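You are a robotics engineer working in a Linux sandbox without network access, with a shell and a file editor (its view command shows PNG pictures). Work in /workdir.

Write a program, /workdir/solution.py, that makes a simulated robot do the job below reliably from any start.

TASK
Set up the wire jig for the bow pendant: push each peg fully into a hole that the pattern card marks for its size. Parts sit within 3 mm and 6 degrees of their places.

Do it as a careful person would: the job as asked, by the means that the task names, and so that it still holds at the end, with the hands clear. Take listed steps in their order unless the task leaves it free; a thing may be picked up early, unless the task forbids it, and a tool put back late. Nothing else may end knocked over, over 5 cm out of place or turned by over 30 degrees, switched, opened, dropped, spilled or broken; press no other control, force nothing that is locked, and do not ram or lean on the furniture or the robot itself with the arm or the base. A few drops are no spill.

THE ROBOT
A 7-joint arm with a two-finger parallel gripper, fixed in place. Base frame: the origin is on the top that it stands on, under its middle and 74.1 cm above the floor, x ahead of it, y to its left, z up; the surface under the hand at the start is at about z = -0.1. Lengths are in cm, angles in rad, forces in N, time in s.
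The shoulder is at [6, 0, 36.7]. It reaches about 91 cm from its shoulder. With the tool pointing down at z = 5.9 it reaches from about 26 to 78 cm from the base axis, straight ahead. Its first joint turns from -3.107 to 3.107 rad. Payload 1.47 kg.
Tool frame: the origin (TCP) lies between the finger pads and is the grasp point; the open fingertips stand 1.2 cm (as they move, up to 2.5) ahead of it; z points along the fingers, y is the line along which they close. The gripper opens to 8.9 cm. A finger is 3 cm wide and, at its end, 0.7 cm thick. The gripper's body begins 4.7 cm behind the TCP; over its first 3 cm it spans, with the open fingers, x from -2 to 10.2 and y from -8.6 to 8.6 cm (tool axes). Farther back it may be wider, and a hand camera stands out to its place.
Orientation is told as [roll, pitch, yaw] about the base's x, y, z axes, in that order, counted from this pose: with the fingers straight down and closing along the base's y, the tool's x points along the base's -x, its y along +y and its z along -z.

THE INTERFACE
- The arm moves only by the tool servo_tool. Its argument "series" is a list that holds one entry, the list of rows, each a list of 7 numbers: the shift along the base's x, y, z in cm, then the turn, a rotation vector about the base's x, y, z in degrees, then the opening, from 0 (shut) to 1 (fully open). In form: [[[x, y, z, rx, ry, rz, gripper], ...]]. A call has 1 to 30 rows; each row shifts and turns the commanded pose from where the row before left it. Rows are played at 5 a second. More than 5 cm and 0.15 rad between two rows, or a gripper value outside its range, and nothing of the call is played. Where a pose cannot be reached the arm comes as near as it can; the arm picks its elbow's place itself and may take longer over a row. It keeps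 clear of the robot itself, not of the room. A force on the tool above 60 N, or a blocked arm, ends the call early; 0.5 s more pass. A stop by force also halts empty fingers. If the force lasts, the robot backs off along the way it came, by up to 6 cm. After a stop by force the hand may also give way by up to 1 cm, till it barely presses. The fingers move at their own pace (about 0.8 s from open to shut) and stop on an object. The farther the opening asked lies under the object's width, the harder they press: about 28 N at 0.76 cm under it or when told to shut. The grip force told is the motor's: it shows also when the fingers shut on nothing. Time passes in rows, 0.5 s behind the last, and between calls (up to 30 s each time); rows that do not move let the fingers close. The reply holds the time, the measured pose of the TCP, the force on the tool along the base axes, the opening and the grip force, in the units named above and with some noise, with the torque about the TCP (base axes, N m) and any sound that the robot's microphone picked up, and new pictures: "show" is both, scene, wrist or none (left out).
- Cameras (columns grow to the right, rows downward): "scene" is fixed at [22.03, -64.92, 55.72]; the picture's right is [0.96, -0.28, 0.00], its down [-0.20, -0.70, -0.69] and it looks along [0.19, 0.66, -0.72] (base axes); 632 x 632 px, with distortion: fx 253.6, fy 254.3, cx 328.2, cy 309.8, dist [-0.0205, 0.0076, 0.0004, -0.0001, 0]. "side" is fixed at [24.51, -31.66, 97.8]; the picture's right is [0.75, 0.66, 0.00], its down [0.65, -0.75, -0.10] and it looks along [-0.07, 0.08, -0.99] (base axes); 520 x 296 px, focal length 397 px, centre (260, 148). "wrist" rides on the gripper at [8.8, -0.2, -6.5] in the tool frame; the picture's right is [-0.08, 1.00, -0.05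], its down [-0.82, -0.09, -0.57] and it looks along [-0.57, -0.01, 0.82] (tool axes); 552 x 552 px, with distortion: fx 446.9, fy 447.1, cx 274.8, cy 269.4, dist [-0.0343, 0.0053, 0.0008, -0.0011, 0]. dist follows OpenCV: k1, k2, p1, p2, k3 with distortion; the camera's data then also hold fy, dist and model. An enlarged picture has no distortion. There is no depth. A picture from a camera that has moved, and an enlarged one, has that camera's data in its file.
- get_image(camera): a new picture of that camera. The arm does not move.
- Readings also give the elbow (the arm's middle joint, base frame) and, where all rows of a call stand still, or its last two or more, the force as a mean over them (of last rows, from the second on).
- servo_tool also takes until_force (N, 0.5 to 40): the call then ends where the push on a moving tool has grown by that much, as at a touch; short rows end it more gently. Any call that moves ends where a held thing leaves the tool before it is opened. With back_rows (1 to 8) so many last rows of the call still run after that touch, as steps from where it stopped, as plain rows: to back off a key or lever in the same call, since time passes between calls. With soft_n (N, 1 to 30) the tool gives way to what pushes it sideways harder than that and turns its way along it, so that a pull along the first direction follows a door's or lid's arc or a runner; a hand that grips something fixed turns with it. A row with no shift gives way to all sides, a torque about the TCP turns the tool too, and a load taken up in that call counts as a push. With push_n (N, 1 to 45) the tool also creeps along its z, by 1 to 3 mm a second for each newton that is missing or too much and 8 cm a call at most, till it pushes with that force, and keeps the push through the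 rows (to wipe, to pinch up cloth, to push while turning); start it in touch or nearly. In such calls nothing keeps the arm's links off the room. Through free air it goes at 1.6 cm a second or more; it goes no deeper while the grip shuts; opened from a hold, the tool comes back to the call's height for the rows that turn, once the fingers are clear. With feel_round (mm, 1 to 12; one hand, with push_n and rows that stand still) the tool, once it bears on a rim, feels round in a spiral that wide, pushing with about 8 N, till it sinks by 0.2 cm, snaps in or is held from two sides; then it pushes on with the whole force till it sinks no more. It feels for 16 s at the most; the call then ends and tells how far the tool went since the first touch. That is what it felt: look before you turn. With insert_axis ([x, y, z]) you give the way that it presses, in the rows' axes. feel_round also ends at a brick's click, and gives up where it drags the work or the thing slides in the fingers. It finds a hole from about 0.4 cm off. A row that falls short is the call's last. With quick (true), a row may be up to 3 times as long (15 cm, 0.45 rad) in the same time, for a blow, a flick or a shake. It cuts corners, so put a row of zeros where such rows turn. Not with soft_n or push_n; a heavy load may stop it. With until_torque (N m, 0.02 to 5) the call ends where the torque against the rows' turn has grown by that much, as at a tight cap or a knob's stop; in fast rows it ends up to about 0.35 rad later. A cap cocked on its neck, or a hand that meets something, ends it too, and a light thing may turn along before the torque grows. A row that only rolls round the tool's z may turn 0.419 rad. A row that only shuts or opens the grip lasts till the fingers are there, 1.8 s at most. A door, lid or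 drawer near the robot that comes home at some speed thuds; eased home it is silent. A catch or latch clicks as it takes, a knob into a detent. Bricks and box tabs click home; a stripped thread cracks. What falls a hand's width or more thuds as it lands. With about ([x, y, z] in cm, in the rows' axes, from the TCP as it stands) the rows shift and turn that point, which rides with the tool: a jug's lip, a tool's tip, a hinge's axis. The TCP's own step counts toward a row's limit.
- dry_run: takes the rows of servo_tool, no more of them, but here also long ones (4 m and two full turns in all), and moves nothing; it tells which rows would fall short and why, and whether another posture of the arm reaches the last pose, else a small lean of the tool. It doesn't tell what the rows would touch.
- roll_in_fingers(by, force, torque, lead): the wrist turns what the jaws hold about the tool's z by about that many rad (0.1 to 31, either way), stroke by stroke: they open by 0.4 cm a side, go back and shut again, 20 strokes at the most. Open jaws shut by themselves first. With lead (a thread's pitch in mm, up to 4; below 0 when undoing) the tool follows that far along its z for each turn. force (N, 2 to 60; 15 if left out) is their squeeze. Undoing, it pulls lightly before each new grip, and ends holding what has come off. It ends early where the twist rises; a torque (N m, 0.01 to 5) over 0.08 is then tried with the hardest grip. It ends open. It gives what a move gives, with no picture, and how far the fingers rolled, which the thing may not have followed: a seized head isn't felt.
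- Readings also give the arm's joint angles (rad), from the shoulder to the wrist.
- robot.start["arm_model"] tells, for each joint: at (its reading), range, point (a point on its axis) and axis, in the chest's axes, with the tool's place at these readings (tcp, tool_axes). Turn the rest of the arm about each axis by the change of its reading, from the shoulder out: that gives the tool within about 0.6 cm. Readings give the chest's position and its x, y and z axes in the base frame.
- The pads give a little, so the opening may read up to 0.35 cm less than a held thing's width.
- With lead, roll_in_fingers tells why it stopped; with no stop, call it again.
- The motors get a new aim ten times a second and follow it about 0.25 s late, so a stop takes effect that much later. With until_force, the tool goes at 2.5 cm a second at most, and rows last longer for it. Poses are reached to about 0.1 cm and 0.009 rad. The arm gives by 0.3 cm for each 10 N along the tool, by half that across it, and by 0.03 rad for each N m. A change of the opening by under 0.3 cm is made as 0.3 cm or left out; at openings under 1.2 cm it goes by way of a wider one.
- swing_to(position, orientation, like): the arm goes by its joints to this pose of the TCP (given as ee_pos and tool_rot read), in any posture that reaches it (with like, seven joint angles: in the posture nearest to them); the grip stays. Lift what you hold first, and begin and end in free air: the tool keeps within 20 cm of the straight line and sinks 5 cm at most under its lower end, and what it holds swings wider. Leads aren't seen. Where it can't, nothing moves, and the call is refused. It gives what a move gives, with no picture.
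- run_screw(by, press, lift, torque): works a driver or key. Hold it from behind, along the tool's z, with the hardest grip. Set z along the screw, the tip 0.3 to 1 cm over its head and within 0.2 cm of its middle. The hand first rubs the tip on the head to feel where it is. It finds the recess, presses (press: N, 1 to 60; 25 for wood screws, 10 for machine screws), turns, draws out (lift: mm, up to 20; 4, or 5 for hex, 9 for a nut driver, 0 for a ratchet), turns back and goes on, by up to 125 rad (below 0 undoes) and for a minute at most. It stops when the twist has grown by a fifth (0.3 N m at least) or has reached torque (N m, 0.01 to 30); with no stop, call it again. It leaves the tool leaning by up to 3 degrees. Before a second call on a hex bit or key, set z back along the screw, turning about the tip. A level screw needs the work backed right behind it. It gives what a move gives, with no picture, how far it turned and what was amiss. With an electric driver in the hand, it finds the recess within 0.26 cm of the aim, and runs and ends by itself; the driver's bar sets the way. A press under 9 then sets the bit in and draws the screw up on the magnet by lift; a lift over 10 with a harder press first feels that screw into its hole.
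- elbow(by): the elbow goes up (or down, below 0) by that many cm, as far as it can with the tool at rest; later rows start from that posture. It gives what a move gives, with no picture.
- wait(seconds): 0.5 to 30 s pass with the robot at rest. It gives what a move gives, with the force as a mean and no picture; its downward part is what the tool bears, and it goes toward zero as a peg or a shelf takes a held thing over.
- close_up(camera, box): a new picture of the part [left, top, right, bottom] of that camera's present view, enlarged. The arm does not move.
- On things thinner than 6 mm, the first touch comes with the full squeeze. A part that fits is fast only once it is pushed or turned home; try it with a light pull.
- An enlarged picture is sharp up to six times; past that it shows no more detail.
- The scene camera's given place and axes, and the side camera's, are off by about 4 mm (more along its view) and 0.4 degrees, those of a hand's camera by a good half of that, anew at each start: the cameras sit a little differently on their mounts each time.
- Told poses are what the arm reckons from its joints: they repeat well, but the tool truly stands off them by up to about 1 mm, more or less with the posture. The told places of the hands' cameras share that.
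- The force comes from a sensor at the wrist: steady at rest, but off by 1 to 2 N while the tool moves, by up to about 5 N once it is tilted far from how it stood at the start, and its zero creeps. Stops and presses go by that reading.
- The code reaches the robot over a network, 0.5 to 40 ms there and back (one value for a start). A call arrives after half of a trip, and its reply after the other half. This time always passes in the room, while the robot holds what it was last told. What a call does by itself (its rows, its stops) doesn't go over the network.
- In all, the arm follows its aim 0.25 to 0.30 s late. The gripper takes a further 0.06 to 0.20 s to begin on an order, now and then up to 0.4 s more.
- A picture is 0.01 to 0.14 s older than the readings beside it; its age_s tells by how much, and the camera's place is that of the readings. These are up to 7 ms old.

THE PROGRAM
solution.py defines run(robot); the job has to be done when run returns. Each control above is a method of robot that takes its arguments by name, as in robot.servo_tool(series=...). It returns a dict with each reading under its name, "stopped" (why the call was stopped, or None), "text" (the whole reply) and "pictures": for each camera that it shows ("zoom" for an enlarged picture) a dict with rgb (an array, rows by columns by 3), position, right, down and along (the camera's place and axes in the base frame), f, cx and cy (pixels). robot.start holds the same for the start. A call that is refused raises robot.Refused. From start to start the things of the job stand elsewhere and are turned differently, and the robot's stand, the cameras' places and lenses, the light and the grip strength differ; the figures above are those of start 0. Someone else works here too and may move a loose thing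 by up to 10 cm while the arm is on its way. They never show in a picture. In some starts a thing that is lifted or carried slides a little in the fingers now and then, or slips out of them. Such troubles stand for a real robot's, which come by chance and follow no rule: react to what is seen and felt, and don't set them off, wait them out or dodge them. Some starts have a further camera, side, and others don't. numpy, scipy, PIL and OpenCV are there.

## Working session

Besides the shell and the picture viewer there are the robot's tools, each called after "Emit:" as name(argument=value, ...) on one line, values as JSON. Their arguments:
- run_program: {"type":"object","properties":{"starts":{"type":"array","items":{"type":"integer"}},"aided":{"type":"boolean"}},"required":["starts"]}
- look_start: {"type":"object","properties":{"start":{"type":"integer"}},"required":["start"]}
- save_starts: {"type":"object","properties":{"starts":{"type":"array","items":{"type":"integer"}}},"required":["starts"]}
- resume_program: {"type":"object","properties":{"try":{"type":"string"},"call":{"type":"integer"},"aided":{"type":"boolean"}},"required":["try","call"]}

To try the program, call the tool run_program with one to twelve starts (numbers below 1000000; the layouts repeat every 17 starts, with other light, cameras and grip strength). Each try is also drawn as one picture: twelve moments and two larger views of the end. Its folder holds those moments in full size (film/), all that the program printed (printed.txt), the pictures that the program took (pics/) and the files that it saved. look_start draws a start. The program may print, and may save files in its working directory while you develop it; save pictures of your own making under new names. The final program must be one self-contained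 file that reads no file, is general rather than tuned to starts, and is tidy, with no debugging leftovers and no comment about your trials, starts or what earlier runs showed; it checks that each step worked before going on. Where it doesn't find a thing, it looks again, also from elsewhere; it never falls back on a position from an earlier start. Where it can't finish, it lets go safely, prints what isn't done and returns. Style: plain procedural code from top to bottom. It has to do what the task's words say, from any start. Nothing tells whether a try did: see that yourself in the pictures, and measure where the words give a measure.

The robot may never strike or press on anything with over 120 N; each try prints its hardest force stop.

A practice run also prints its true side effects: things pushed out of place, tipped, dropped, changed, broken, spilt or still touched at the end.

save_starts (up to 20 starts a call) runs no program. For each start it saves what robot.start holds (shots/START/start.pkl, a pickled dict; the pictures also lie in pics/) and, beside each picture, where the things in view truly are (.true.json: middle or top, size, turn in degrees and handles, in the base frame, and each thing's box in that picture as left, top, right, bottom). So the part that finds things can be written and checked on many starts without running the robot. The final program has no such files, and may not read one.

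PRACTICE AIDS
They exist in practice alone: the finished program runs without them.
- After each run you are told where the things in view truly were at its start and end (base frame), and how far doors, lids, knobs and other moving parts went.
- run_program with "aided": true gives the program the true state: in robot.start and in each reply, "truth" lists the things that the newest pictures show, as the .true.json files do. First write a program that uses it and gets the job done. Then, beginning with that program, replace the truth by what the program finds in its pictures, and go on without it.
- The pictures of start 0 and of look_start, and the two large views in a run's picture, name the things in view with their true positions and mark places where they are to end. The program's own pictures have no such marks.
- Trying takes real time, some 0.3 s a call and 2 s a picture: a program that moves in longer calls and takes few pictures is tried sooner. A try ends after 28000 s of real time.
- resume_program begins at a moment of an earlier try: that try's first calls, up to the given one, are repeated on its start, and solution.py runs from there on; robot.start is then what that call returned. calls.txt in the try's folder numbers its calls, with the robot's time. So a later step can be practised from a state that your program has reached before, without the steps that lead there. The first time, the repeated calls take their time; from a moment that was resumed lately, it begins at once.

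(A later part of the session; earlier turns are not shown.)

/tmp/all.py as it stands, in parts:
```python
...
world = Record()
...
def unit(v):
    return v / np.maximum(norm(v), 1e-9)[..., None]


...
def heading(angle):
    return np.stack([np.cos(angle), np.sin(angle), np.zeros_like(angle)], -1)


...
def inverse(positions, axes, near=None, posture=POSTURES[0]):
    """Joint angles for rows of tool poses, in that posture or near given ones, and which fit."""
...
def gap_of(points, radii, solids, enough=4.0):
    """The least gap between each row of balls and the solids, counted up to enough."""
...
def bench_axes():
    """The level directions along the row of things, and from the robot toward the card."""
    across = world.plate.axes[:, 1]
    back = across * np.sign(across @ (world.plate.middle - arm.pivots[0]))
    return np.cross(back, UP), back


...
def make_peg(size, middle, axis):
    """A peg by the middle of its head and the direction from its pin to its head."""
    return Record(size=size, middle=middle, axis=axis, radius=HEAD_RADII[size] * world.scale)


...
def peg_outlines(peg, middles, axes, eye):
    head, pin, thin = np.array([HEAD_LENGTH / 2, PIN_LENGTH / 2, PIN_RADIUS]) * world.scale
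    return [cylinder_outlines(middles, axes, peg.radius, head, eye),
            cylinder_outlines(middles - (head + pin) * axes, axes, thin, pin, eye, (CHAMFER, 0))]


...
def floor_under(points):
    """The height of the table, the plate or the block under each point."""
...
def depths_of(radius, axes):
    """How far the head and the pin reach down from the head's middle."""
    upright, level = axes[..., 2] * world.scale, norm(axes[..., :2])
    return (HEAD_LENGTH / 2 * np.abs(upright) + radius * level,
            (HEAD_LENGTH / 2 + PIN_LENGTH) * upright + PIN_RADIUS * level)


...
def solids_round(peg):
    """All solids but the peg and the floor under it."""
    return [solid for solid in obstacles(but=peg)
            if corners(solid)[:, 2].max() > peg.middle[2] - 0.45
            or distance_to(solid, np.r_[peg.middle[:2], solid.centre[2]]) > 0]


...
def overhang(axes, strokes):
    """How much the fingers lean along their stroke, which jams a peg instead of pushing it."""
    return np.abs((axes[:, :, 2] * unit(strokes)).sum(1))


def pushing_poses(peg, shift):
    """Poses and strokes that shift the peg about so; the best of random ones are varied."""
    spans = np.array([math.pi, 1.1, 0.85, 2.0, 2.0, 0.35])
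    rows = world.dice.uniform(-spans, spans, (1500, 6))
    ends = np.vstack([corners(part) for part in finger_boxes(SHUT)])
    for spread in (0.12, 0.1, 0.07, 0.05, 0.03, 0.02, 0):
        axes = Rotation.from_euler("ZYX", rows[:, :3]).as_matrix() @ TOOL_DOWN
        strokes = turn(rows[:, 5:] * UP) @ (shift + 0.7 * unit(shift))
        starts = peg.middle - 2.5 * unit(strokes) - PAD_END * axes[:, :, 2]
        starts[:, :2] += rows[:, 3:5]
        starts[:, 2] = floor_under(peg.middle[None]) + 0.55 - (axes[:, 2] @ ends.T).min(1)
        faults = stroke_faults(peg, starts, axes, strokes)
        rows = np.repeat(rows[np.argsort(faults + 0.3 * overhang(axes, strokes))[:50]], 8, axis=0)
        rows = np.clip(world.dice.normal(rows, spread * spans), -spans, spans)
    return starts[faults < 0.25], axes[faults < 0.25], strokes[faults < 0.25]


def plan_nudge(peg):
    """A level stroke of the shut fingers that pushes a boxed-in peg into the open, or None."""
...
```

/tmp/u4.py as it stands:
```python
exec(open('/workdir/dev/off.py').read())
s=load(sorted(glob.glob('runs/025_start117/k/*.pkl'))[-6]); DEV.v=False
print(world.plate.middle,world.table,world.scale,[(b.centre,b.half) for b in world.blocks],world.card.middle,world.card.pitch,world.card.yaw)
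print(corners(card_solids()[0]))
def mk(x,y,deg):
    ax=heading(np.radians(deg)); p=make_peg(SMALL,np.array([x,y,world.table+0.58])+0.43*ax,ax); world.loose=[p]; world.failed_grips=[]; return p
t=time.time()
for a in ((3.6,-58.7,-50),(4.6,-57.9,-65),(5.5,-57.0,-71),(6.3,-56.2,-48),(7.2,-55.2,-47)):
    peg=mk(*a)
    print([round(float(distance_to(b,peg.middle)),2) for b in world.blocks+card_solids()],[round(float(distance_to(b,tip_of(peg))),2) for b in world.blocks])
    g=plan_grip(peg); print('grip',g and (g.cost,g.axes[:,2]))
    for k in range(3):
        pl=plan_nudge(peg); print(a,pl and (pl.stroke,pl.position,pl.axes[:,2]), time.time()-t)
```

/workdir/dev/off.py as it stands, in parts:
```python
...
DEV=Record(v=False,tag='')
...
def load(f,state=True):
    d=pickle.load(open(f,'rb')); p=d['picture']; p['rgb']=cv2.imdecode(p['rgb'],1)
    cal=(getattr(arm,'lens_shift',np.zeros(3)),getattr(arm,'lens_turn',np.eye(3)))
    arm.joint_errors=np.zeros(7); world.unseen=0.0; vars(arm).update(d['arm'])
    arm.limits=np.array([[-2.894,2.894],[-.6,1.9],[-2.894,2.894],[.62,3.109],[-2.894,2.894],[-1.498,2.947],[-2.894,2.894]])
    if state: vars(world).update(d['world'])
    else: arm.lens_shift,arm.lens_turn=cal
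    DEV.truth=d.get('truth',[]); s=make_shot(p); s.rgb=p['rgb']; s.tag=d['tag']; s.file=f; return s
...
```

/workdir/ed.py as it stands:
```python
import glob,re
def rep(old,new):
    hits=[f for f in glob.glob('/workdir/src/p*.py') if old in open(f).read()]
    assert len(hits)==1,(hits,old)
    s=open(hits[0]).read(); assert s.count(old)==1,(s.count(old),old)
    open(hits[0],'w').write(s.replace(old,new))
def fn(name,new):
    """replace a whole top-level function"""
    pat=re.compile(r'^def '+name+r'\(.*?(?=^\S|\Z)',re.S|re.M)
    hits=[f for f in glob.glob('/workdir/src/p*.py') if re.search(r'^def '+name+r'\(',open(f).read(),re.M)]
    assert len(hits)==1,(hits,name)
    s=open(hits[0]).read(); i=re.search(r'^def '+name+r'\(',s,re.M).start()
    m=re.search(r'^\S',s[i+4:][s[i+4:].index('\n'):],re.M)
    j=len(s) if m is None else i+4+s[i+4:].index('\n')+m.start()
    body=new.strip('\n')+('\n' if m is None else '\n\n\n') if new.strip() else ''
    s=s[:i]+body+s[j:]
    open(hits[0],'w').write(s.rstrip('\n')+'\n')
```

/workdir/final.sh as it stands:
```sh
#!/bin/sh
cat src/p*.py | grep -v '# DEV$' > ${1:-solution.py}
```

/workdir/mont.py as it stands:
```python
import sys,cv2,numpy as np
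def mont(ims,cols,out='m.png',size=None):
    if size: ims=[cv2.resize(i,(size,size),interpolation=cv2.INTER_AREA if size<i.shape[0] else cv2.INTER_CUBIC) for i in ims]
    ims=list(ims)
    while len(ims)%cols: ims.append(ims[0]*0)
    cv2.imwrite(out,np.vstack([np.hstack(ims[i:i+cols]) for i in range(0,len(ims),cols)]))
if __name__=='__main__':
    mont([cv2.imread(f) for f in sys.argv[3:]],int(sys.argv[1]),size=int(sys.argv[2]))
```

```bash
cd /workdir && grep -v -E "press |box |plate|way " runs/035_start202/log.txt | cut -c1-150 | grep -v "\] 0$" | head -40
```

```text
[3]   SEATED? 1 -0.01 2.06
[3] survey placed 10 10
[15] boxes [array([ -0.74, -47.47,   0.32]), array([ 26.  , -15.04,   0.28]), array([40.76, -8.57,  0.72]), array([40.76, -8.57,  3.32])]
[15]   loose 0 [  7.05 -56.02  -0.01] [ 0.63 -0.77 -0.  ] 0.67 3.73
[15] DOUBT 1 [ -8.81 -23.4    0.17] 0.75 1.46
[18]   loose 1 [ -8.74 -23.47   0.09] [-0.22 -0.97  0.  ] 0.75 3.0
[18] PICK 1 [ -8.74 -23.47   0.09] [-0.22 -0.97  0.  ] cost 5.2 seat [ 0. -0.  2.] [ 1.   -0.   -0.07] [-2.11  0.14 -0.03  2.86 -0.09  0.21 -0.25]
[19]   glimpse 0.76 1.0 [0.   0.04 0.02] 
[19]   down [ 0.01  0.03 -0.01] 
[19]   no insertion False
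[19]   set down 97 [-11.44 -29.8    0.12] [-1.  0. -0.] 2.36 0.69
[19] STOP stopped in row 15: the force on the tool changed by as much as was asked; the commanded pose now lies on the row's line, as far along as the
[22]   loose 1 [-11.49 -29.83   0.09] [-1.  0.  0.] 0.74 3.0
[22] PICK 1 [-11.49 -29.83   0.09] [-1.  0.  0.] cost 3.45 seat [-0.6  -0.    2.63] [-0.56  0.   -0.83] [-2.53  0.75  0.05  1.96  0.52  1.32 -2.85]
[23]   glimpse 0.83 1.0 [-0.04  0.04  0.  ] 
[23]   down [-0.13 -0.03  0.02] 
[24]   held 0.69 [ 0.03 -0.08  0.    0.  ] 0.69 [-0.03 -0.02 -0.15  0.05]
[24]   over D3  [-1.61  0.15  0.02  2.77  1.25  0.63  0.37]
[24] STOP stopped in row 11: the force on the tool changed by as much as was asked; the commanded pose now lies on the row's line, as far along as the
[24]   push 3.5 0.14 [ 0.9 -0.3 -0.2]
[24] STOP stopped in row 6: the force on the tool changed by as much as was asked; the commanded pose now lies on the row's line, as far along as the 
[24]   push 6 0.23 [ 1.1 -0.1  0.3]
[24] STOP stopped in row 4: the force on the tool changed by as much as was asked; the commanded pose now lies on the row's line, as far along as the 
[24]   push 6 0.22 [ 1.  -0.1  0.2]
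[24] STOP stopped in row 11: the force on the tool changed by as much as was asked; the commanded pose now lies on the row's line, as far along as the
[24]   PRESSED True -0.14 17.17 28.73 [-0.23  0.1  -0.69]
[24] STOP stopped in row 3: the held thing left the tool; the commanded pose is now the measured one
[24] NO GRIP 0 [  7.05 -56.02  -0.01] [ 0.63 -0.77 -0.  ]
[24]   nudges [-6.34 -2.96  0.  ] 2
[24]   nudges [-9.06 -4.23  0.  ] 4
[24]   nudges [4.23 9.06 0.  ] 43
[24]   nudges [-6.43 -7.66  0.  ] 172
[24] NUDGE [  7.05 -56.02  -0.01] namespace(position=array([  7.58, -53.68,   2.77]), axes=array([[-0.06, -0.83,  0.55],
       [-0.74, -0.33, -0.58],
       [ 0.67, -0.44, -0.6 ]]), joints=array([-1.99,  0.65,  0.27,  2.14,  1.88,  0.62, -2.19]), stroke=array([-6.99, -8.1 ,  0.  ]))
[27]   loose 0 [  0.66 -62.67  -0.07] [ 0.66 -0.75 -0.  ] 0.77 3.0
[27] PICK 0 [  0.66 -62.67  -0.07] [ 0.66 -0.75 -0.  ] cost 5.39 seat [-0.4  -0.    2.07] [-1. -0.  0.] [-1.66  0.88  0.    1.51 -0.    0.75  2.34]
[28]   glimpse 0.84 1.0 [ 0.1  -0.06 -0.06] 
[28]   down [-0.04  0.1  -0.07] 
[28]   no insertion False
```

```bash
cd /workdir && export OMP_NUM_THREADS=1 OPENBLAS_NUM_THREADS=1; cat -n dev/mc.py | head -20; timeout 60 python3 -c "
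import sys; sys.argv=['x','0','16','runs/024_start110']
exec(open('dev/mc.py').read().replace('        if g<0 or','        print(p,ax,g,flush=True)\n        if g<0 or'))" 2>&1 | head -12
```

```text
     1	exec(open('/workdir/dev/off.py').read())
     2	rng=np.random.default_rng(int(sys.argv[1]))
     3	for d in sys.argv[3:]:
     4	    # a state late in the run that knows its blocks
     5	    for f in sorted(glob.glob(d+'/k/*.pkl'))[::-1]:
     6	        if len(pickle.load(open(f,'rb'))['world']['blocks'])==2: break
     7	    load(f); world.loose=[]; world.unseen=0.0
     8	    side,back=bench_axes(); n=ng=nn=bad=0; t=time.time()
     9	    while n<int(sys.argv[2]):
    10	        size=rng.choice(3,p=[.5,.33,.17]); r=HEAD_RADII[size]*world.scale
    11	        kind=rng.choice(3,p=[.7,.2,.1]); ax=[heading(rng.uniform(0,6.3)),UP,-UP][kind]
    12	        p=world.plate.middle+rng.uniform(-32,32)*side+rng.uniform(-14,16)*back
    13	        p[2]=world.table+max(depths_of(r,ax)); peg=make_peg(size,p,ax)
    14	        if floor_under(p[None])[0]>world.table: continue
    15	        world.loose=[peg]; world.failed_grips=[]
    16	        pts=np.vstack([o[0] for e in np.eye(3)*50+7 for o in peg_outlines(peg,p[None],ax[None],p+e)]+[o[0] for e in -np.eye(3)*50-7 for o in peg_outlines(peg,p[None],ax[None],p+e)])
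    17	        g=gap_of(pts[None],0.0,solids_round(peg))[0]
    18	        if g<0 or g>0.6: continue
    19	        n+=1
    20	        if plan_grip(peg): continue
```

```bash
cd /workdir && export OMP_NUM_THREADS=1 OPENBLAS_NUM_THREADS=1; cat > /tmp/u6.py <<'E'
exec(open('/workdir/dev/off.py').read())
rng=np.random.default_rng(0)
d='runs/024_start110'
for f in sorted(glob.glob(d+'/k/*.pkl'))[::-1]:
    if len(pickle.load(open(f,'rb'))['world']['blocks'])==2: break
print(f); load(f); world.loose=[]; world.unseen=0.0
side,back=bench_axes(); print(side,back,world.table,world.plate.middle)
for i in range(8):
    size=0; r=0.6; ax=heading(1.0)
    p=world.plate.middle+rng.uniform(-32,32)*side+rng.uniform(-14,16)*back
    p[2]=world.table+max(depths_of(r,ax)); peg=make_peg(size,p,ax); world.loose=[peg]
    pts=np.vstack([o[0] for e in np.eye(3)*50+7 for o in peg_outlines(peg,p[None],ax[None],p+e)]+[o[0] for e in -np.eye(3)*50-7 for o in peg_outlines(peg,p[None],ax[None],p+e)])
    print(p,floor_under(p[None])[0]>world.table,gap_of(pts[None],0.0,solids_round(peg)))
E
timeout 60 python3 /tmp/u6.py; timeout 60 python3 -u dev/mc.py 0 3 runs/024_start110; echo rc $?; wc dev/mc.py; ls -la dev/mc.py
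```

```text
runs/024_start110/k/073.pkl
[ 0.2  -0.98  0.  ] [0.98 0.2  0.  ] -0.7370697136635613 [25.51 34.    0.78]
[21.46 24.24 -0.14] True [-5.47]
[ 6.44 60.11 -0.14] True [-5.47]
[42.61 17.01 -0.14] True [-5.47]
[34.59 28.88 -0.14] True [-5.47]
[39.83 34.06 -0.14] True [-5.47]
[15.88 11.42 -0.14] True [-5.47]
[17.32  9.   -0.14] True [-5.47]
[19.87 17.86 -0.14] True [-5.47]
rc 124
  32  120 1909 dev/mc.py
-rw-r--r-- 1 agent agent 1909 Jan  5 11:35 dev/mc.py
```

```bash
cd /workdir && export OMP_NUM_THREADS=1 OPENBLAS_NUM_THREADS=1; sed -i "s/if len(pickle.load(open(f,'rb'))\['world'\]\['blocks'\])==2: break/if pickle.load(open(f,'rb'))['tag']=='pick': break/" dev/mc.py; timeout 560 python3 -u dev/mc.py 0 16 runs/024_start11[0-5] runs/025_start1* runs/026_start12[2-6] 2>&1 | cut -c1-220
```

```text
runs/024_start110 16 no grip 2 bad 0 27
runs/024_start111 16 no grip 2 bad 0 20
runs/024_start112 16 no grip 3 bad 0 21
runs/024_start113 16 no grip 1 bad 0 15
runs/024_start114 16 no grip 4 bad 0 18
runs/024_start115 16 no grip 1 bad 0 17
   116 OK  0 [16.98  0.47 -0.31] [0.86 0.5  0.  ] [37.5   1.19 10.35 27.68  7.45] [[1.0, 7.6], [3.8, 1.8]]
runs/025_start116 16 no grip 3 bad 0 29
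   117 OK  1 [ 19.28 -17.32   0.11] [ 0.47 -0.88  0.  ] [31.33  1.5   3.09 16.55  9.16] [[1.9, -1.9], [1.8, -2.0]]
   117 OK  0 [ 25.44 -32.16  -0.08] [-0.32 -0.95  0.  ] [23.88  9.09  1.31  2.19 22.95] [[-1.7, -2.1], [-1.8, -2.0]]
runs/025_start117 16 no grip 3 bad 0 29
runs/025_start118 16 no grip 2 bad 0 24
runs/025_start119 16 no grip 0 bad 0 21
   120 BAD 0 [82.29 22.96 -0.07] [-0.89  0.46  0.  ] [43.38  1.35 16.04 14.5  68.43] [None, None]
runs/025_start120 16 no grip 2 bad 1 47
   121 OK  1 [ 27.31 -35.5    0.67] [ 0.6 -0.8  0. ] [30.25  1.42  2.23 14.76 26.46] [[2.7, 0.1], [-2.7, -0.1]]
runs/025_start121 16 no grip 2 bad 0 20
runs/026_start122 16 no grip 2 bad 0 41
   123 BAD 0 [14.66 -3.53  1.64] [0. 0. 1.] [41.64  1.76 16.05 28.84  4.98] [None, None]
runs/026_start123 16 no grip 4 bad 1 53
runs/026_start124 16 no grip 0 bad 0 15
   125 BAD 1 [84.27 36.53  0.32] [-0.09  1.    0.  ] [ 8.42 47.76 21.46  1.36 71.9 ] [None, None]
runs/026_start125 16 no grip 1 bad 1 36
runs/026_start126 16 no grip 0 bad 0 12
```

```bash
cd /workdir && export OMP_NUM_THREADS=1 OPENBLAS_NUM_THREADS=1; python3 - <<'E'
from ed import *
rep('''        rows = np.repeat(rows[np.argsort(faults + 0.3 * overhang(axes, strokes))[:50]], 8, axis=0)
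''','''        costs = faults + 0.3 * overhang(axes, strokes) + ~inverse(starts + strokes / 2, axes)[1]
        rows = np.repeat(rows[np.argsort(costs)[:50]], 8, axis=0)
''')
rep("which jams a peg instead of pushing it","which may jam a peg instead of pushing it")
E
cat > /tmp/u7.py <<'E'
exec(open('/workdir/dev/off.py').read())
for d,size,p,ax in (('runs/025_start120',0,[82.29,22.96,-0.07],[-0.89,0.46,0]),('runs/026_start125',1,[84.27,36.53,0.32],[-0.09,1,0]),('runs/026_start123',0,[14.66,-3.53,1.64],[0,0,1.])):
    for f in sorted(glob.glob(d+'/k/*.pkl'))[::-1]:
        if pickle.load(open(f,'rb'))['tag']=='pick': break
    load(f); world.unseen=0.0; peg=make_peg(size,np.array(p),unit(np.array(ax))); world.loose=[peg]; DEV.v=True
    t=time.time(); pl=plan_nudge(peg); print(d,pl and (pl.stroke,pl.axes[:,2]),time.time()-t)
E
timeout 300 python3 /tmp/u7.py; timeout 200 python3 /tmp/u4.py | tail -n +10 | grep -v -E "^(grip|\[)"
```

```text
  nudges [ 1.64 -1.15  0.  ] 0
  nudges [1.81 0.85 0.  ] 0
  nudges [ 1.97 -0.35  0.  ] 0
  nudges [ 1.48 -3.17  0.  ] 218
runs/025_start120 (array([ 0.72, -4.14,  0.  ]), array([ 0.46,  0.09, -0.88])) 5.74468207359314
  nudges [ 0.91 -3.38  0.  ] 389
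  nudges [-1.29 -4.83  0.  ] 386
  nudges [ 2.25 -2.68  0.  ] 4
  nudges [ 0.87 -4.92  0.  ] 394
  nudges [ 2.87 -4.1   0.  ] 153
  nudges [ 3.17 -1.48  0.  ] 0
  nudges [ 4.33 -2.5   0.  ] 0
  nudges [-1.22 -6.89  0.  ] 394
  nudges [ 4.98 -0.44  0.  ] 0
  nudges [ 1.81 -6.76  0.  ] 385
  nudges [ 1.53 -1.29  0.  ] 0
  nudges [ 4.5  -5.36  0.  ] 19
  nudges [ 6.34 -2.96  0.  ] 0
  nudges [-2.59 -9.66  0.  ] 387
  nudges [7. 0. 0.] 260
  nudges [ 1.93 -0.52  0.  ] 0
runs/026_start125 None 21.48287034034729
  nudges [7.07 7.07 0.  ] 0
  nudges [3.54 3.54 0.  ] 0
  nudges [2.96 6.34 0.  ] 0
  nudges [3.42 9.4  0.  ] 0
  nudges [1.48 3.17 0.  ] 0
  nudges [1.   1.73 0.  ] 0
  nudges [-1.22 -6.89  0.  ] 0
  nudges [-1.74 -9.85  0.  ] 0
  nudges [ 0.17 -1.99  0.  ] 0
  nudges [-0.31 -3.49  0.  ] 0
runs/026_start123 None 16.037851333618164
(3.6, -58.7, -50) (array([-4.14,  0.71,  0.  ]), array([  3.45, -58.66,   2.61]), array([ 0.57, -0.55, -0.62])) 1.9314720630645752
(3.6, -58.7, -50) (array([-4.14, -0.68,  0.  ]), array([  4.56, -57.89,   2.89]), array([ 0.64, -0.13, -0.76])) 3.4279046058654785
(3.6, -58.7, -50) (array([-4.2 , -0.01,  0.  ]), array([  3.82, -58.62,   2.72]), array([ 0.74, -0.3 , -0.6 ])) 4.943838357925415
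(4.6, -57.9, -65) (array([-3.44, -2.41,  0.  ]), array([  5.81, -56.99,   2.89]), array([ 0.54, -0.13, -0.83])) 7.0362231731414795
(4.6, -57.9, -65) (array([-3.45, -2.4 ,  0.  ]), array([  5.8 , -56.62,   2.82]), array([ 0.46, -0.6 , -0.65])) 9.078875303268433
(4.6, -57.9, -65) (array([-3.54, -2.26,  0.  ]), array([  5.51, -57.09,   2.89]), array([ 0.62, -0.15, -0.77])) 10.838762760162354
(5.5, -57.0, -71) (array([-4.67, -3.27,  0.  ]), array([  6.71, -55.88,   2.91]), array([ 0.58, -0.12, -0.81])) 12.748101234436035
(5.5, -57.0, -71) (array([-4.68, -3.25,  0.  ]), array([  6.59, -55.91,   2.82]), array([ 0.41, -0.59, -0.7 ])) 14.335003137588501
(5.5, -57.0, -71) (array([-4.71, -3.21,  0.  ]), array([  6.65, -55.4 ,   2.73]), array([ 0.73, -0.35, -0.59])) 15.95387315750122
(6.3, -56.2, -48) (array([-5.44, -5.45,  0.  ]), array([  7.59, -54.85,   2.89]), array([ 0.48,  0.08, -0.88])) 18.097086429595947
(6.3, -56.2, -48) (array([-5.85, -5.  ,  0.  ]), array([  7.4, -54.8,   2.8]), array([ 0.42, -0.58, -0.7 ])) 19.811440467834473
(6.3, -56.2, -48) (array([-5.47, -5.41,  0.  ]), array([  7.87, -54.54,   2.71]), array([ 0.29, -0.08, -0.96])) 21.37657904624939
(7.2, -55.2, -47) (array([-5.03, -5.83,  0.  ]), array([  8.25, -53.72,   2.91]), array([ 0.52, -0.08, -0.85])) 23.677517414093018
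(7.2, -55.2, -47) (array([-4.94, -5.9 ,  0.  ]), array([  8.35, -53.39,   2.85]), array([ 0.54, -0.2 , -0.82])) 25.716493606567383
(7.2, -55.2, -47) (array([-5.  , -5.85,  0.  ]), array([  8.46, -53.44,   2.87]), array([ 0.45, -0.09, -0.89])) 27.64465832710266
```

```bash
cd /workdir && for r in runs/026_start125 runs/023_start101; do grep -n -B7 -A2 -E "STOP.*(60|limit|above|blocked)" $r/log.txt | cut -c1-170; echo; done; grep -h STOP runs/02[3-9]*/log.txt | sed 's/.*row [0-9]*: //' | cut -c1-70 | sort | uniq -c
```

```text
32-[28] STOP stopped in row 12: the force on the tool changed by as much as was asked; the commanded pose now lies on the row's line, as far along as the tool got
33-[28]   push 3.5 0.15 [0.9 0.4 0. ]
34-[28] STOP stopped in row 6: the force on the tool changed by as much as was asked; the commanded pose now lies on the row's line, as far along as the tool got
35-[28]   push 6 0.17 [0.9 0.  0.4]
36-[28] STOP stopped in row 14: the force on the tool changed by as much as was asked; the commanded pose now lies on the row's line, as far along as the tool got
37-[28]   push 6 0.85 [1.2 0.3 0.8]
38-[28] STOP stopped in row 20: the force on the tool changed by as much as was asked; the commanded pose now lies on the row's line, as far along as the tool got
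39:[28] STOP stopped in row 4: the force on the tool passed its limit at 60 N (the readings are from after the stop); the commanded pose is now the measured one
40-[28] STOP stopped in row 19: the force on the tool changed by as much as was asked; the commanded pose now lies on the row's line, as far along as the tool got
41-[28]   press -0.11 [ 0.42 -0.06  3.66] [ 0.03 -0.1  -0.04]

246-[55]   press 0.6 [ 1.49 -1.04 14.4 ] [ 0.06  0.04 -0.09]
247-[55]   press 0.59 [ 1.51 -0.52 20.09] [ 0.07  0.04 -0.1 ]
248-[55]   press 0.58 [ 2.39 -0.55 25.75] [ 0.09  0.05 -0.11]
249-[55]   press 0.42 [ 2.83 -1.08 27.97] [ 0.09  0.05 -0.27]
250-[55]   press 0.33 [ 2.5  -1.51 28.77] [ 0.11  0.08 -0.36]
251-[55]   press 0.14 [ 1.92 -1.94 30.61] [ 0.11  0.09 -0.55]
252-[55]   press -0.01 [ 1.42 -2.51 31.07] [ 0.15  0.11 -0.7 ]
253:[55] STOP stopped in row 3: the force on the tool passed its limit at 60 N (the readings are from after the stop); the commanded pose is now the measured one
254-[55] STOP stopped in row 17: the force on the tool changed by as much as was asked; the commanded pose now lies on the row's line, as far along as the tool got
255-[55]   press -0.07 [1.27 0.15 5.11] [ 0.04  0.03 -0.05]

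      1 [27] STOP the held thing left the tool; the commanded pose is now the 
      1 [30] STOP the held thing left the tool; the commanded pose is now the 
      1 [43] STOP the held thing left the tool; the commanded pose is now the 
      1 [45] STOP the held thing left the tool; the commanded pose is now the 
      1 [49] STOP the held thing left the tool; the commanded pose is now the 
      1 [50] STOP the held thing left the tool; the commanded pose is now the 
      1 [56] STOP the held thing left the tool; the commanded pose is now the 
      1 [58] STOP the held thing left the tool; the commanded pose is now the 
      1 [65] STOP the held thing left the tool; the commanded pose is now the 
      1 [75] STOP the held thing left the tool; the commanded pose is now the 
      1 [77] STOP the held thing left the tool; the commanded pose is now the 
   1972 the force on the tool changed by as much as was asked; the commanded p
      2 the force on the tool passed its limit at 60 N (the readings are from 
    434 the held thing left the tool; the commanded pose is now the measured o
```

```bash
cd /workdir && cp -r src bak/src7 && ./final.sh && python3 dev/lint.py solution.py; awk 'length>100' solution.py; grep -c -E "DEV|trace" solution.py; python3 -c "import solution" && cp solution.py bak/final2.py
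cat > dev/chk.py <<'E'
"""paste 'truly, at the end' lines on stdin"""
import sys,re,numpy as np
P={'small':'A3 A7 D1 D9 E4 E6','medium':'A5 C5 D3 D7','large':'B2 B8'}
for line in sys.stdin:
    v=line.split('|'); name=v[0]; x,y,z,yaw=map(float,v[1].split()); a=np.radians(yaw)
    R=np.array([[np.cos(a),np.sin(a)],[-np.sin(a),np.cos(a)]]); ok=True
    for k,t in zip(P,v[2:]):
        q=(np.array(t.split(),float).reshape(-1,2)-[x,y])@R.T/2.17
        ok&=sorted('ABCDE'[2-round(b)]+str(round(a)+5) for a,b in q)==P[k].split()
    print(name,ok)
E
```

```text
unused top {'run'}
undefined top row
undefined top column
undefined top y
undefined top x
1985 lines
0
```

Emit:
run_program(starts=[206,207,208,209,210,219])

```text
start 206: the program ran to its end; ended at 1184 s after 803 calls; force stops 0; side effects: none; picture: runs/036_start206/film.png
truly, at the start (base frame, cm): wire jig plate middle [27.9, -21.8, 0.7], turned -90.0 degrees; small peg middle [27.3, 8.0, 0.5], turned -171.0 degrees; medium peg middle [29.3, -7.8, 0.7], turned 9.0 degrees; small peg middle [36.7, -3.7, 1.3], turned -88.0 degrees; large peg middle [22.3, -8.5, 0.9], turned 31.0 degrees; small peg middle [25.3, 6.5, 1.3], turned -158.0 degrees; medium peg middle [31.8, -2.1, 2.2], turned -83.0 degrees; medium peg middle [19.0, -48.0, 1.3], turned -96.0 degrees; small peg middle [16.7, -38.8, 0.5], turned 93.0 degrees; large peg middle [32.8, -47.5, 1.3], turned 23.0 degrees; small peg middle [40.3, -45.4, 1.3], turned -143.0 degrees; medium peg middle [24.1, -35.7, 0.7], turned 174.0 degrees; small peg middle [39.8, -37.8, 1.3], turned 134.0 degrees; pattern card middle [51.4, -21.1, 13.1], turned -88.0 degrees; left peg block middle [24.6, -0.5, 0.8], turned -83.0 degrees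; right peg block middle [28.8, -41.6, 0.8], turned -86.0 degrees
truly, at the end (base frame, cm): wire jig plate middle [27.9, -21.8, 0.7], turned -90.0 degrees; small peg middle [23.5, -24.0, 2.0], turned 164.0 degrees; medium peg middle [25.8, -26.2, 2.0], turned 57.0 degrees; small peg middle [32.3, -17.3, 2.0], turned -118.0 degrees; large peg middle [30.2, -28.3, 2.0], turned -87.0 degrees; small peg middle [25.7, -13.0, 2.0], turned -128.0 degrees; medium peg middle [27.9, -21.8, 2.0], turned -129.0 degrees; medium peg middle [32.3, -21.7, 2.0], turned -49.0 degrees; small peg middle [23.5, -19.6, 2.0], turned -109.0 degrees; large peg middle [30.1, -15.2, 2.0], turned 54.0 degrees; small peg middle [25.8, -30.6, 2.0], turned -143.0 degrees; medium peg middle [25.7, -17.4, 2.0], turned -130.0 degrees; small peg middle [32.3, -26.1, 2.0], turned 148.0 degrees; pattern card middle [51.4, -21.1, 13.1], turned -88.0 degrees; right peg block middle [28.8, -41.7, 0.8], turned -85.0 degrees; left peg block middle [24.6, -0.5, 0.8], turned -83.0 degrees
All 12 pegs are pushed home in their marked holes.

start 207: the program ran to its end; ended at 1084 s after 668 calls; force stops 0; side effects: none; picture: runs/036_start207/film.png
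truly, at the start (base frame, cm): wire jig plate middle [31.5, -14.8, 0.1], turned -92.0 degrees; small peg middle [24.3, 8.4, 1.6], turned 107.0 degrees; medium peg middle [25.9, -1.3, 0.1], turned -4.0 degrees; small peg middle [26.8, 12.7, -0.1], turned 5.0 degrees; large peg middle [42.2, 5.9, 0.7], turned 18.0 degrees; small peg middle [35.2, 12.2, 0.7], turned 59.0 degrees; medium peg middle [34.7, -1.5, 0.1], turned -9.0 degrees; large peg middle [20.1, -40.2, 0.7], turned -127.0 degrees; pattern card middle [55.4, -15.7, 12.6], turned -94.0 degrees; left peg block middle [31.1, 5.8, 0.2], turned -92.0 degrees; brooch back middle [39.3, 21.6, 2.5], turned -123.0 degrees; steel bench block middle [39.3, 21.6, 0.5], turned -123.0 degrees
truly, at the end (base frame, cm): wire jig plate middle [31.5, -14.8, 0.1], turned -92.0 degrees; small peg middle [29.7, -6.1, 1.4], turned 77.0 degrees; medium peg middle [35.9, -14.9, 1.4], turned -20.0 degrees; small peg middle [27.3, -12.5, 1.4], turned -3.0 degrees; large peg middle [33.5, -21.4, 1.4], turned -43.0 degrees; small peg middle [35.7, -19.3, 1.4], turned -1.0 degrees; medium peg middle [29.2, -19.1, 1.4], turned -158.0 degrees; medium peg middle [31.5, -14.8, 1.4], turned -89.0 degrees; small peg middle [29.1, -23.4, 1.4], turned -70.0 degrees; large peg middle [33.9, -8.4, 1.4], turned -66.0 degrees; small peg middle [36.0, -10.6, 1.4], turned -89.0 degrees; medium peg middle [29.5, -10.4, 1.4], turned -71.0 degrees; small peg middle [27.1, -16.8, 1.4], turned -3.0 degrees; pattern card middle [55.4, -15.7, 12.6], turned -94.0 degrees; right peg block middle [29.8, -36.2, 0.2], turned -2.0 degrees; left peg block middle [31.1, 5.8, 0.2], turned -92.0 degrees
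All 12 pegs are pushed home in their marked holes.

start 208: the program ran to its end; ended at 1180 s after 671 calls; force stops 0; side effects: none; picture: runs/036_start208/film.png
truly, at the start (base frame, cm): wire jig plate middle [24.8, -30.0, 0.6], turned -88.0 degrees; small peg middle [31.1, -14.3, 1.2], turned 77.0 degrees; medium peg middle [24.3, -5.4, 2.1], turned -52.0 degrees; small peg middle [34.5, -1.5, 1.2], turned 127.0 degrees; large peg middle [21.6, -9.9, 2.1], turned -174.0 degrees; small peg middle [21.6, -13.9, 1.2], turned -175.0 degrees; medium peg middle [36.0, -9.2, 1.2], turned -20.0 degrees; medium peg middle [22.2, -43.5, 1.2], turned 159.0 degrees; small peg middle [32.8, -56.2, 1.2], turned -61.0 degrees; large peg middle [28.3, -43.0, 0.9], turned -174.0 degrees; small peg middle [18.6, -44.5, 1.2], turned 124.0 degrees; medium peg middle [14.0, -54.1, 1.2], turned -16.0 degrees; small peg middle [22.9, -55.8, 1.2], turned 153.0 degrees; left peg block middle [25.6, -7.7, 0.7], turned -90.0 degrees; pattern card middle [50.3, -38.2, 13.1], turned -87.0 degrees; brooch back middle [33.0, 8.4, 3.6], turned -127.0 degrees
truly, at the end (base frame, cm): wire jig plate middle [24.8, -30.0, 0.6], turned -88.0 degrees; small peg middle [20.6, -28.1, 1.9], turned 46.0 degrees; medium peg middle [24.7, -30.0, 1.9], turned -67.0 degrees; small peg middle [29.0, -34.0, 1.9], turned 67.0 degrees; large peg middle [27.0, -36.2, 1.9], turned -174.0 degrees; small peg middle [22.4, -21.8, 1.9], turned 169.0 degrees; medium peg middle [28.9, -29.9, 1.9], turned -49.0 degrees; medium peg middle [22.8, -34.2, 1.9], turned -154.0 degrees; small peg middle [20.7, -32.2, 1.9], turned -15.0 degrees; large peg middle [26.6, -23.8, 1.9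], turned -54.0 degrees; small peg middle [22.9, -38.4, 1.9], turned 126.0 degrees; medium peg middle [22.6, -25.9, 1.9], turned 15.0 degrees; small peg middle [28.8, -25.8, 1.9], turned -177.0 degrees; pattern card middle [50.3, -38.2, 13.1], turned -87.0 degrees; left peg block middle [25.6, -7.7, 0.7], turned -90.0 degrees; right peg block middle [25.5, -49.7, 0.7], turned -90.0 degrees
All 12 pegs are pushed home in their marked holes.

start 209: the program ran to its end; ended at 1012 s after 613 calls; force stops 0; side effects: none; picture: runs/036_start209/film.png
truly, at the start (base frame, cm): wire jig plate middle [48.6, 30.5, 0.1], turned 176.0 degrees; small peg middle [20.4, 26.5, 0.7], turned 115.0 degrees; medium peg middle [35.5, 34.5, 0.1], turned 86.0 degrees; small peg middle [24.6, 33.8, 1.6], turned -37.0 degrees; large peg middle [33.1, 38.7, 0.4], turned -87.0 degrees; small peg middle [33.1, 29.8, 0.7], turned -53.0 degrees; medium peg middle [27.9, 39.9, 0.7], turned -52.0 degrees; medium peg middle [74.0, 20.2, 0.1], turned -92.0 degrees; small peg middle [62.0, 23.6, 0.7], turned -129.0 degrees; large peg middle [74.4, 24.2, 0.7], turned 40.0 degrees; small peg middle [63.7, 16.5, -0.1], turned 179.0 degrees; medium peg middle [62.9, 39.4, 0.7], turned 95.0 degrees; small peg middle [63.2, 27.6, 0.7], turned -125.0 degrees; left peg block middle [26.6, 29.8, 0.2], turned -3.0 degrees; steel bench block middle [11.0, 34.0, 0.7], turned 31.0 degrees; pattern card middle [47.1, 53.5, 12.7], turned 1.0 degrees
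truly, at the end (base frame, cm): wire jig plate middle [48.6, 30.5, 0.1], turned 176.0 degrees; small peg middle [44.2, 26.7, 1.4], turned -140.0 degrees; medium peg middle [48.3, 26.5, 1.4], turned 169.0 degrees; small peg middle [46.9, 34.7, 1.4], turned -37.0 degrees; large peg middle [42.4, 28.9, 1.4], turned 1.0 degrees; small peg middle [40.6, 33.2, 1.4], turned -52.0 degrees; medium peg middle [48.6, 30.5, 1.4], turned -67.0 degrees; medium peg middle [44.7, 32.9, 1.4], turned 40.0 degrees; small peg middle [50.9, 34.5, 1.4], turned -114.0 degrees; large peg middle [54.6, 28.0, 1.4], turned 55.0 degrees; small peg middle [52.4, 26.2, 1.4], turned 170.0 degrees; medium peg middle [52.8, 32.3, 1.4], turned 80.0 degrees; small peg middle [56.9, 32.0, 1.4], turned -109.0 degrees; pattern card middle [47.1, 53.5, 12.7], turned 1.0 degrees; right peg block middle [68.5, 27.9, 0.2], turned -3.0 degrees; left peg block middle [26.6, 29.8, 0.2], turned -3.0 degrees
All 12 pegs are pushed home in their marked holes.

start 210: the program ran to its end; ended at 950 s after 566 calls; force stops 0; side effects: none; picture: runs/036_start210/film.png
truly, at the start (base frame, cm): wire jig plate middle [53.1, 21.9, 0.3], turned -1.0 degrees; large peg middle [33.8, 33.3, 0.6], turned 179.0 degrees; medium peg middle [24.9, 13.5, 1.0], turned -163.0 degrees; medium peg middle [66.8, 25.9, 1.0], turned 175.0 degrees; large peg middle [66.6, 10.7, 1.0], turned 157.0 degrees; small peg middle [72.6, 10.0, 0.1], turned -2.0 degrees; medium peg middle [79.8, 26.0, 1.0], turned -102.0 degrees; small peg middle [70.7, 32.8, 1.0], turned -13.0 degrees; left peg block middle [31.7, 21.9, 0.4], turned -3.0 degrees; right peg block middle [73.3, 21.6, 0.4], turned 179.0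 degrees
truly, at the end (base frame, cm): wire jig plate middle [53.1, 21.9, 0.3], turned -1.0 degrees; small peg middle [50.9, 17.7, 1.7], turned 127.0 degrees; medium peg middle [48.8, 19.8, 1.6], turned 64.0 degrees; small peg middle [55.1, 17.6, 1.6], turned 123.0 degrees; large peg middle [59.4, 23.9, 1.6], turned -105.0 degrees; small peg middle [44.6, 19.9, 1.6], turned -63.0 degrees; medium peg middle [53.1, 21.9, 1.6], turned 167.0 degrees; medium peg middle [57.2, 19.7, 1.6], turned 174.0 degrees; small peg middle [48.9, 26.2, 1.6], turned 85.0 degrees; large peg middle [46.8, 24.1, 1.6], turned 172.0 degrees; small peg middle [61.5, 19.6, 1.6], turned 60.0 degrees; medium peg middle [53.1, 26.1, 1.6], turned -88.0 degrees; small peg middle [57.4, 26.0, 1.6], turned 17.0 degrees; pattern card middle [62.1, 45.9, 12.8], turned -2.0 degrees; left peg block middle [31.7, 21.9, 0.4], turned -3.0 degrees; right peg block middle [73.3, 21.6, 0.4], turned 179.0 degrees
All 12 pegs are pushed home in their marked holes.

start 219: the program ran to its end; ended at 1078 s after 672 calls; force stops 0; side effects: none; picture: runs/036_start219/film.png
truly, at the start (base frame, cm): wire jig plate middle [14.1, -32.0, 0.1], turned -134.0 degrees; small peg middle [26.3, -7.0, 0.7], turned -137.0 degrees; medium peg middle [32.7, -12.6, 0.7], turned 28.0 degrees; small peg middle [21.5, -19.9, 0.7], turned -164.0 degrees; large peg middle [33.9, -22.6, 0.4], turned -123.0 degrees; small peg middle [30.3, -26.0, 0.7], turned 27.0 degrees; medium peg middle [18.2, -16.7, 0.7], turned 43.0 degrees; medium peg middle [10.5, -48.1, 0.1], turned 140.0 degrees; small peg middle [-1.5, -54.3, 0.7], turned -60.0 degrees; large peg middle [4.1, -43.8, 0.7], turned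 101.0 degrees; small peg middle [7.7, -46.0, 0.7], turned 132.0 degrees; medium peg middle [-11.3, -42.5, 0.7], turned -53.0 degrees; small peg middle [3.4, -58.4, -0.1], turned 32.0 degrees; pattern card middle [24.4, -51.7, 12.6], turned -130.0 degrees; right peg block middle [-0.7, -47.4, 0.2], turned -130.0 degrees; left peg block middle [26.0, -15.0, 0.2], turned -130.0 degrees
truly, at the end (base frame, cm): wire jig plate middle [14.1, -32.0, 0.1], turned -134.0 degrees; small peg middle [9.6, -30.6, 1.4], turned 88.0 degrees; medium peg middle [15.5, -27.5, 1.4], turned -17.0 degrees; small peg middle [18.4, -24.5, 1.4], turned -179.0 degrees; large peg middle [11.2, -38.0, 1.4], turned 174.0 degrees; small peg middle [14.2, -38.0, 1.4], turned -64.0 degrees; medium peg middle [14.1, -32.0, 1.4], turned 13.0 degrees; medium peg middle [9.6, -33.6, 1.4], turned 117.0 degrees; small peg middle [20.0, -31.9, 1.4], turned -30.0 degrees; large peg middle [19.9, -28.9, 1.4], turned 130.0 degrees; small peg middle [6.8, -36.6, 1.4], turned 131.0 degrees; medium peg middle [17.1, -34.9, 1.4], turned -8.0 degrees; small peg middle [12.5, -27.6, 1.4], turned -175.0 degrees; pattern card middle [24.4, -51.7, 12.6], turned -130.0 degrees; right peg block middle [-0.7, -47.4, 0.2], turned -130.0 degrees; left peg block middle [26.0, -15.0, 0.2], turned -130.0 degrees
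All 12 pegs are pushed home in their marked holes.
```

```bash
cd /workdir && cmp solution.py bak/final2.py && wc -l solution.py && ls runs | tail -10
```

```text
1984 solution.py
032_start205
033_start202
034_start202
035_start202
036_start206
036_start207
036_start208
036_start209
036_start210
036_start219
```

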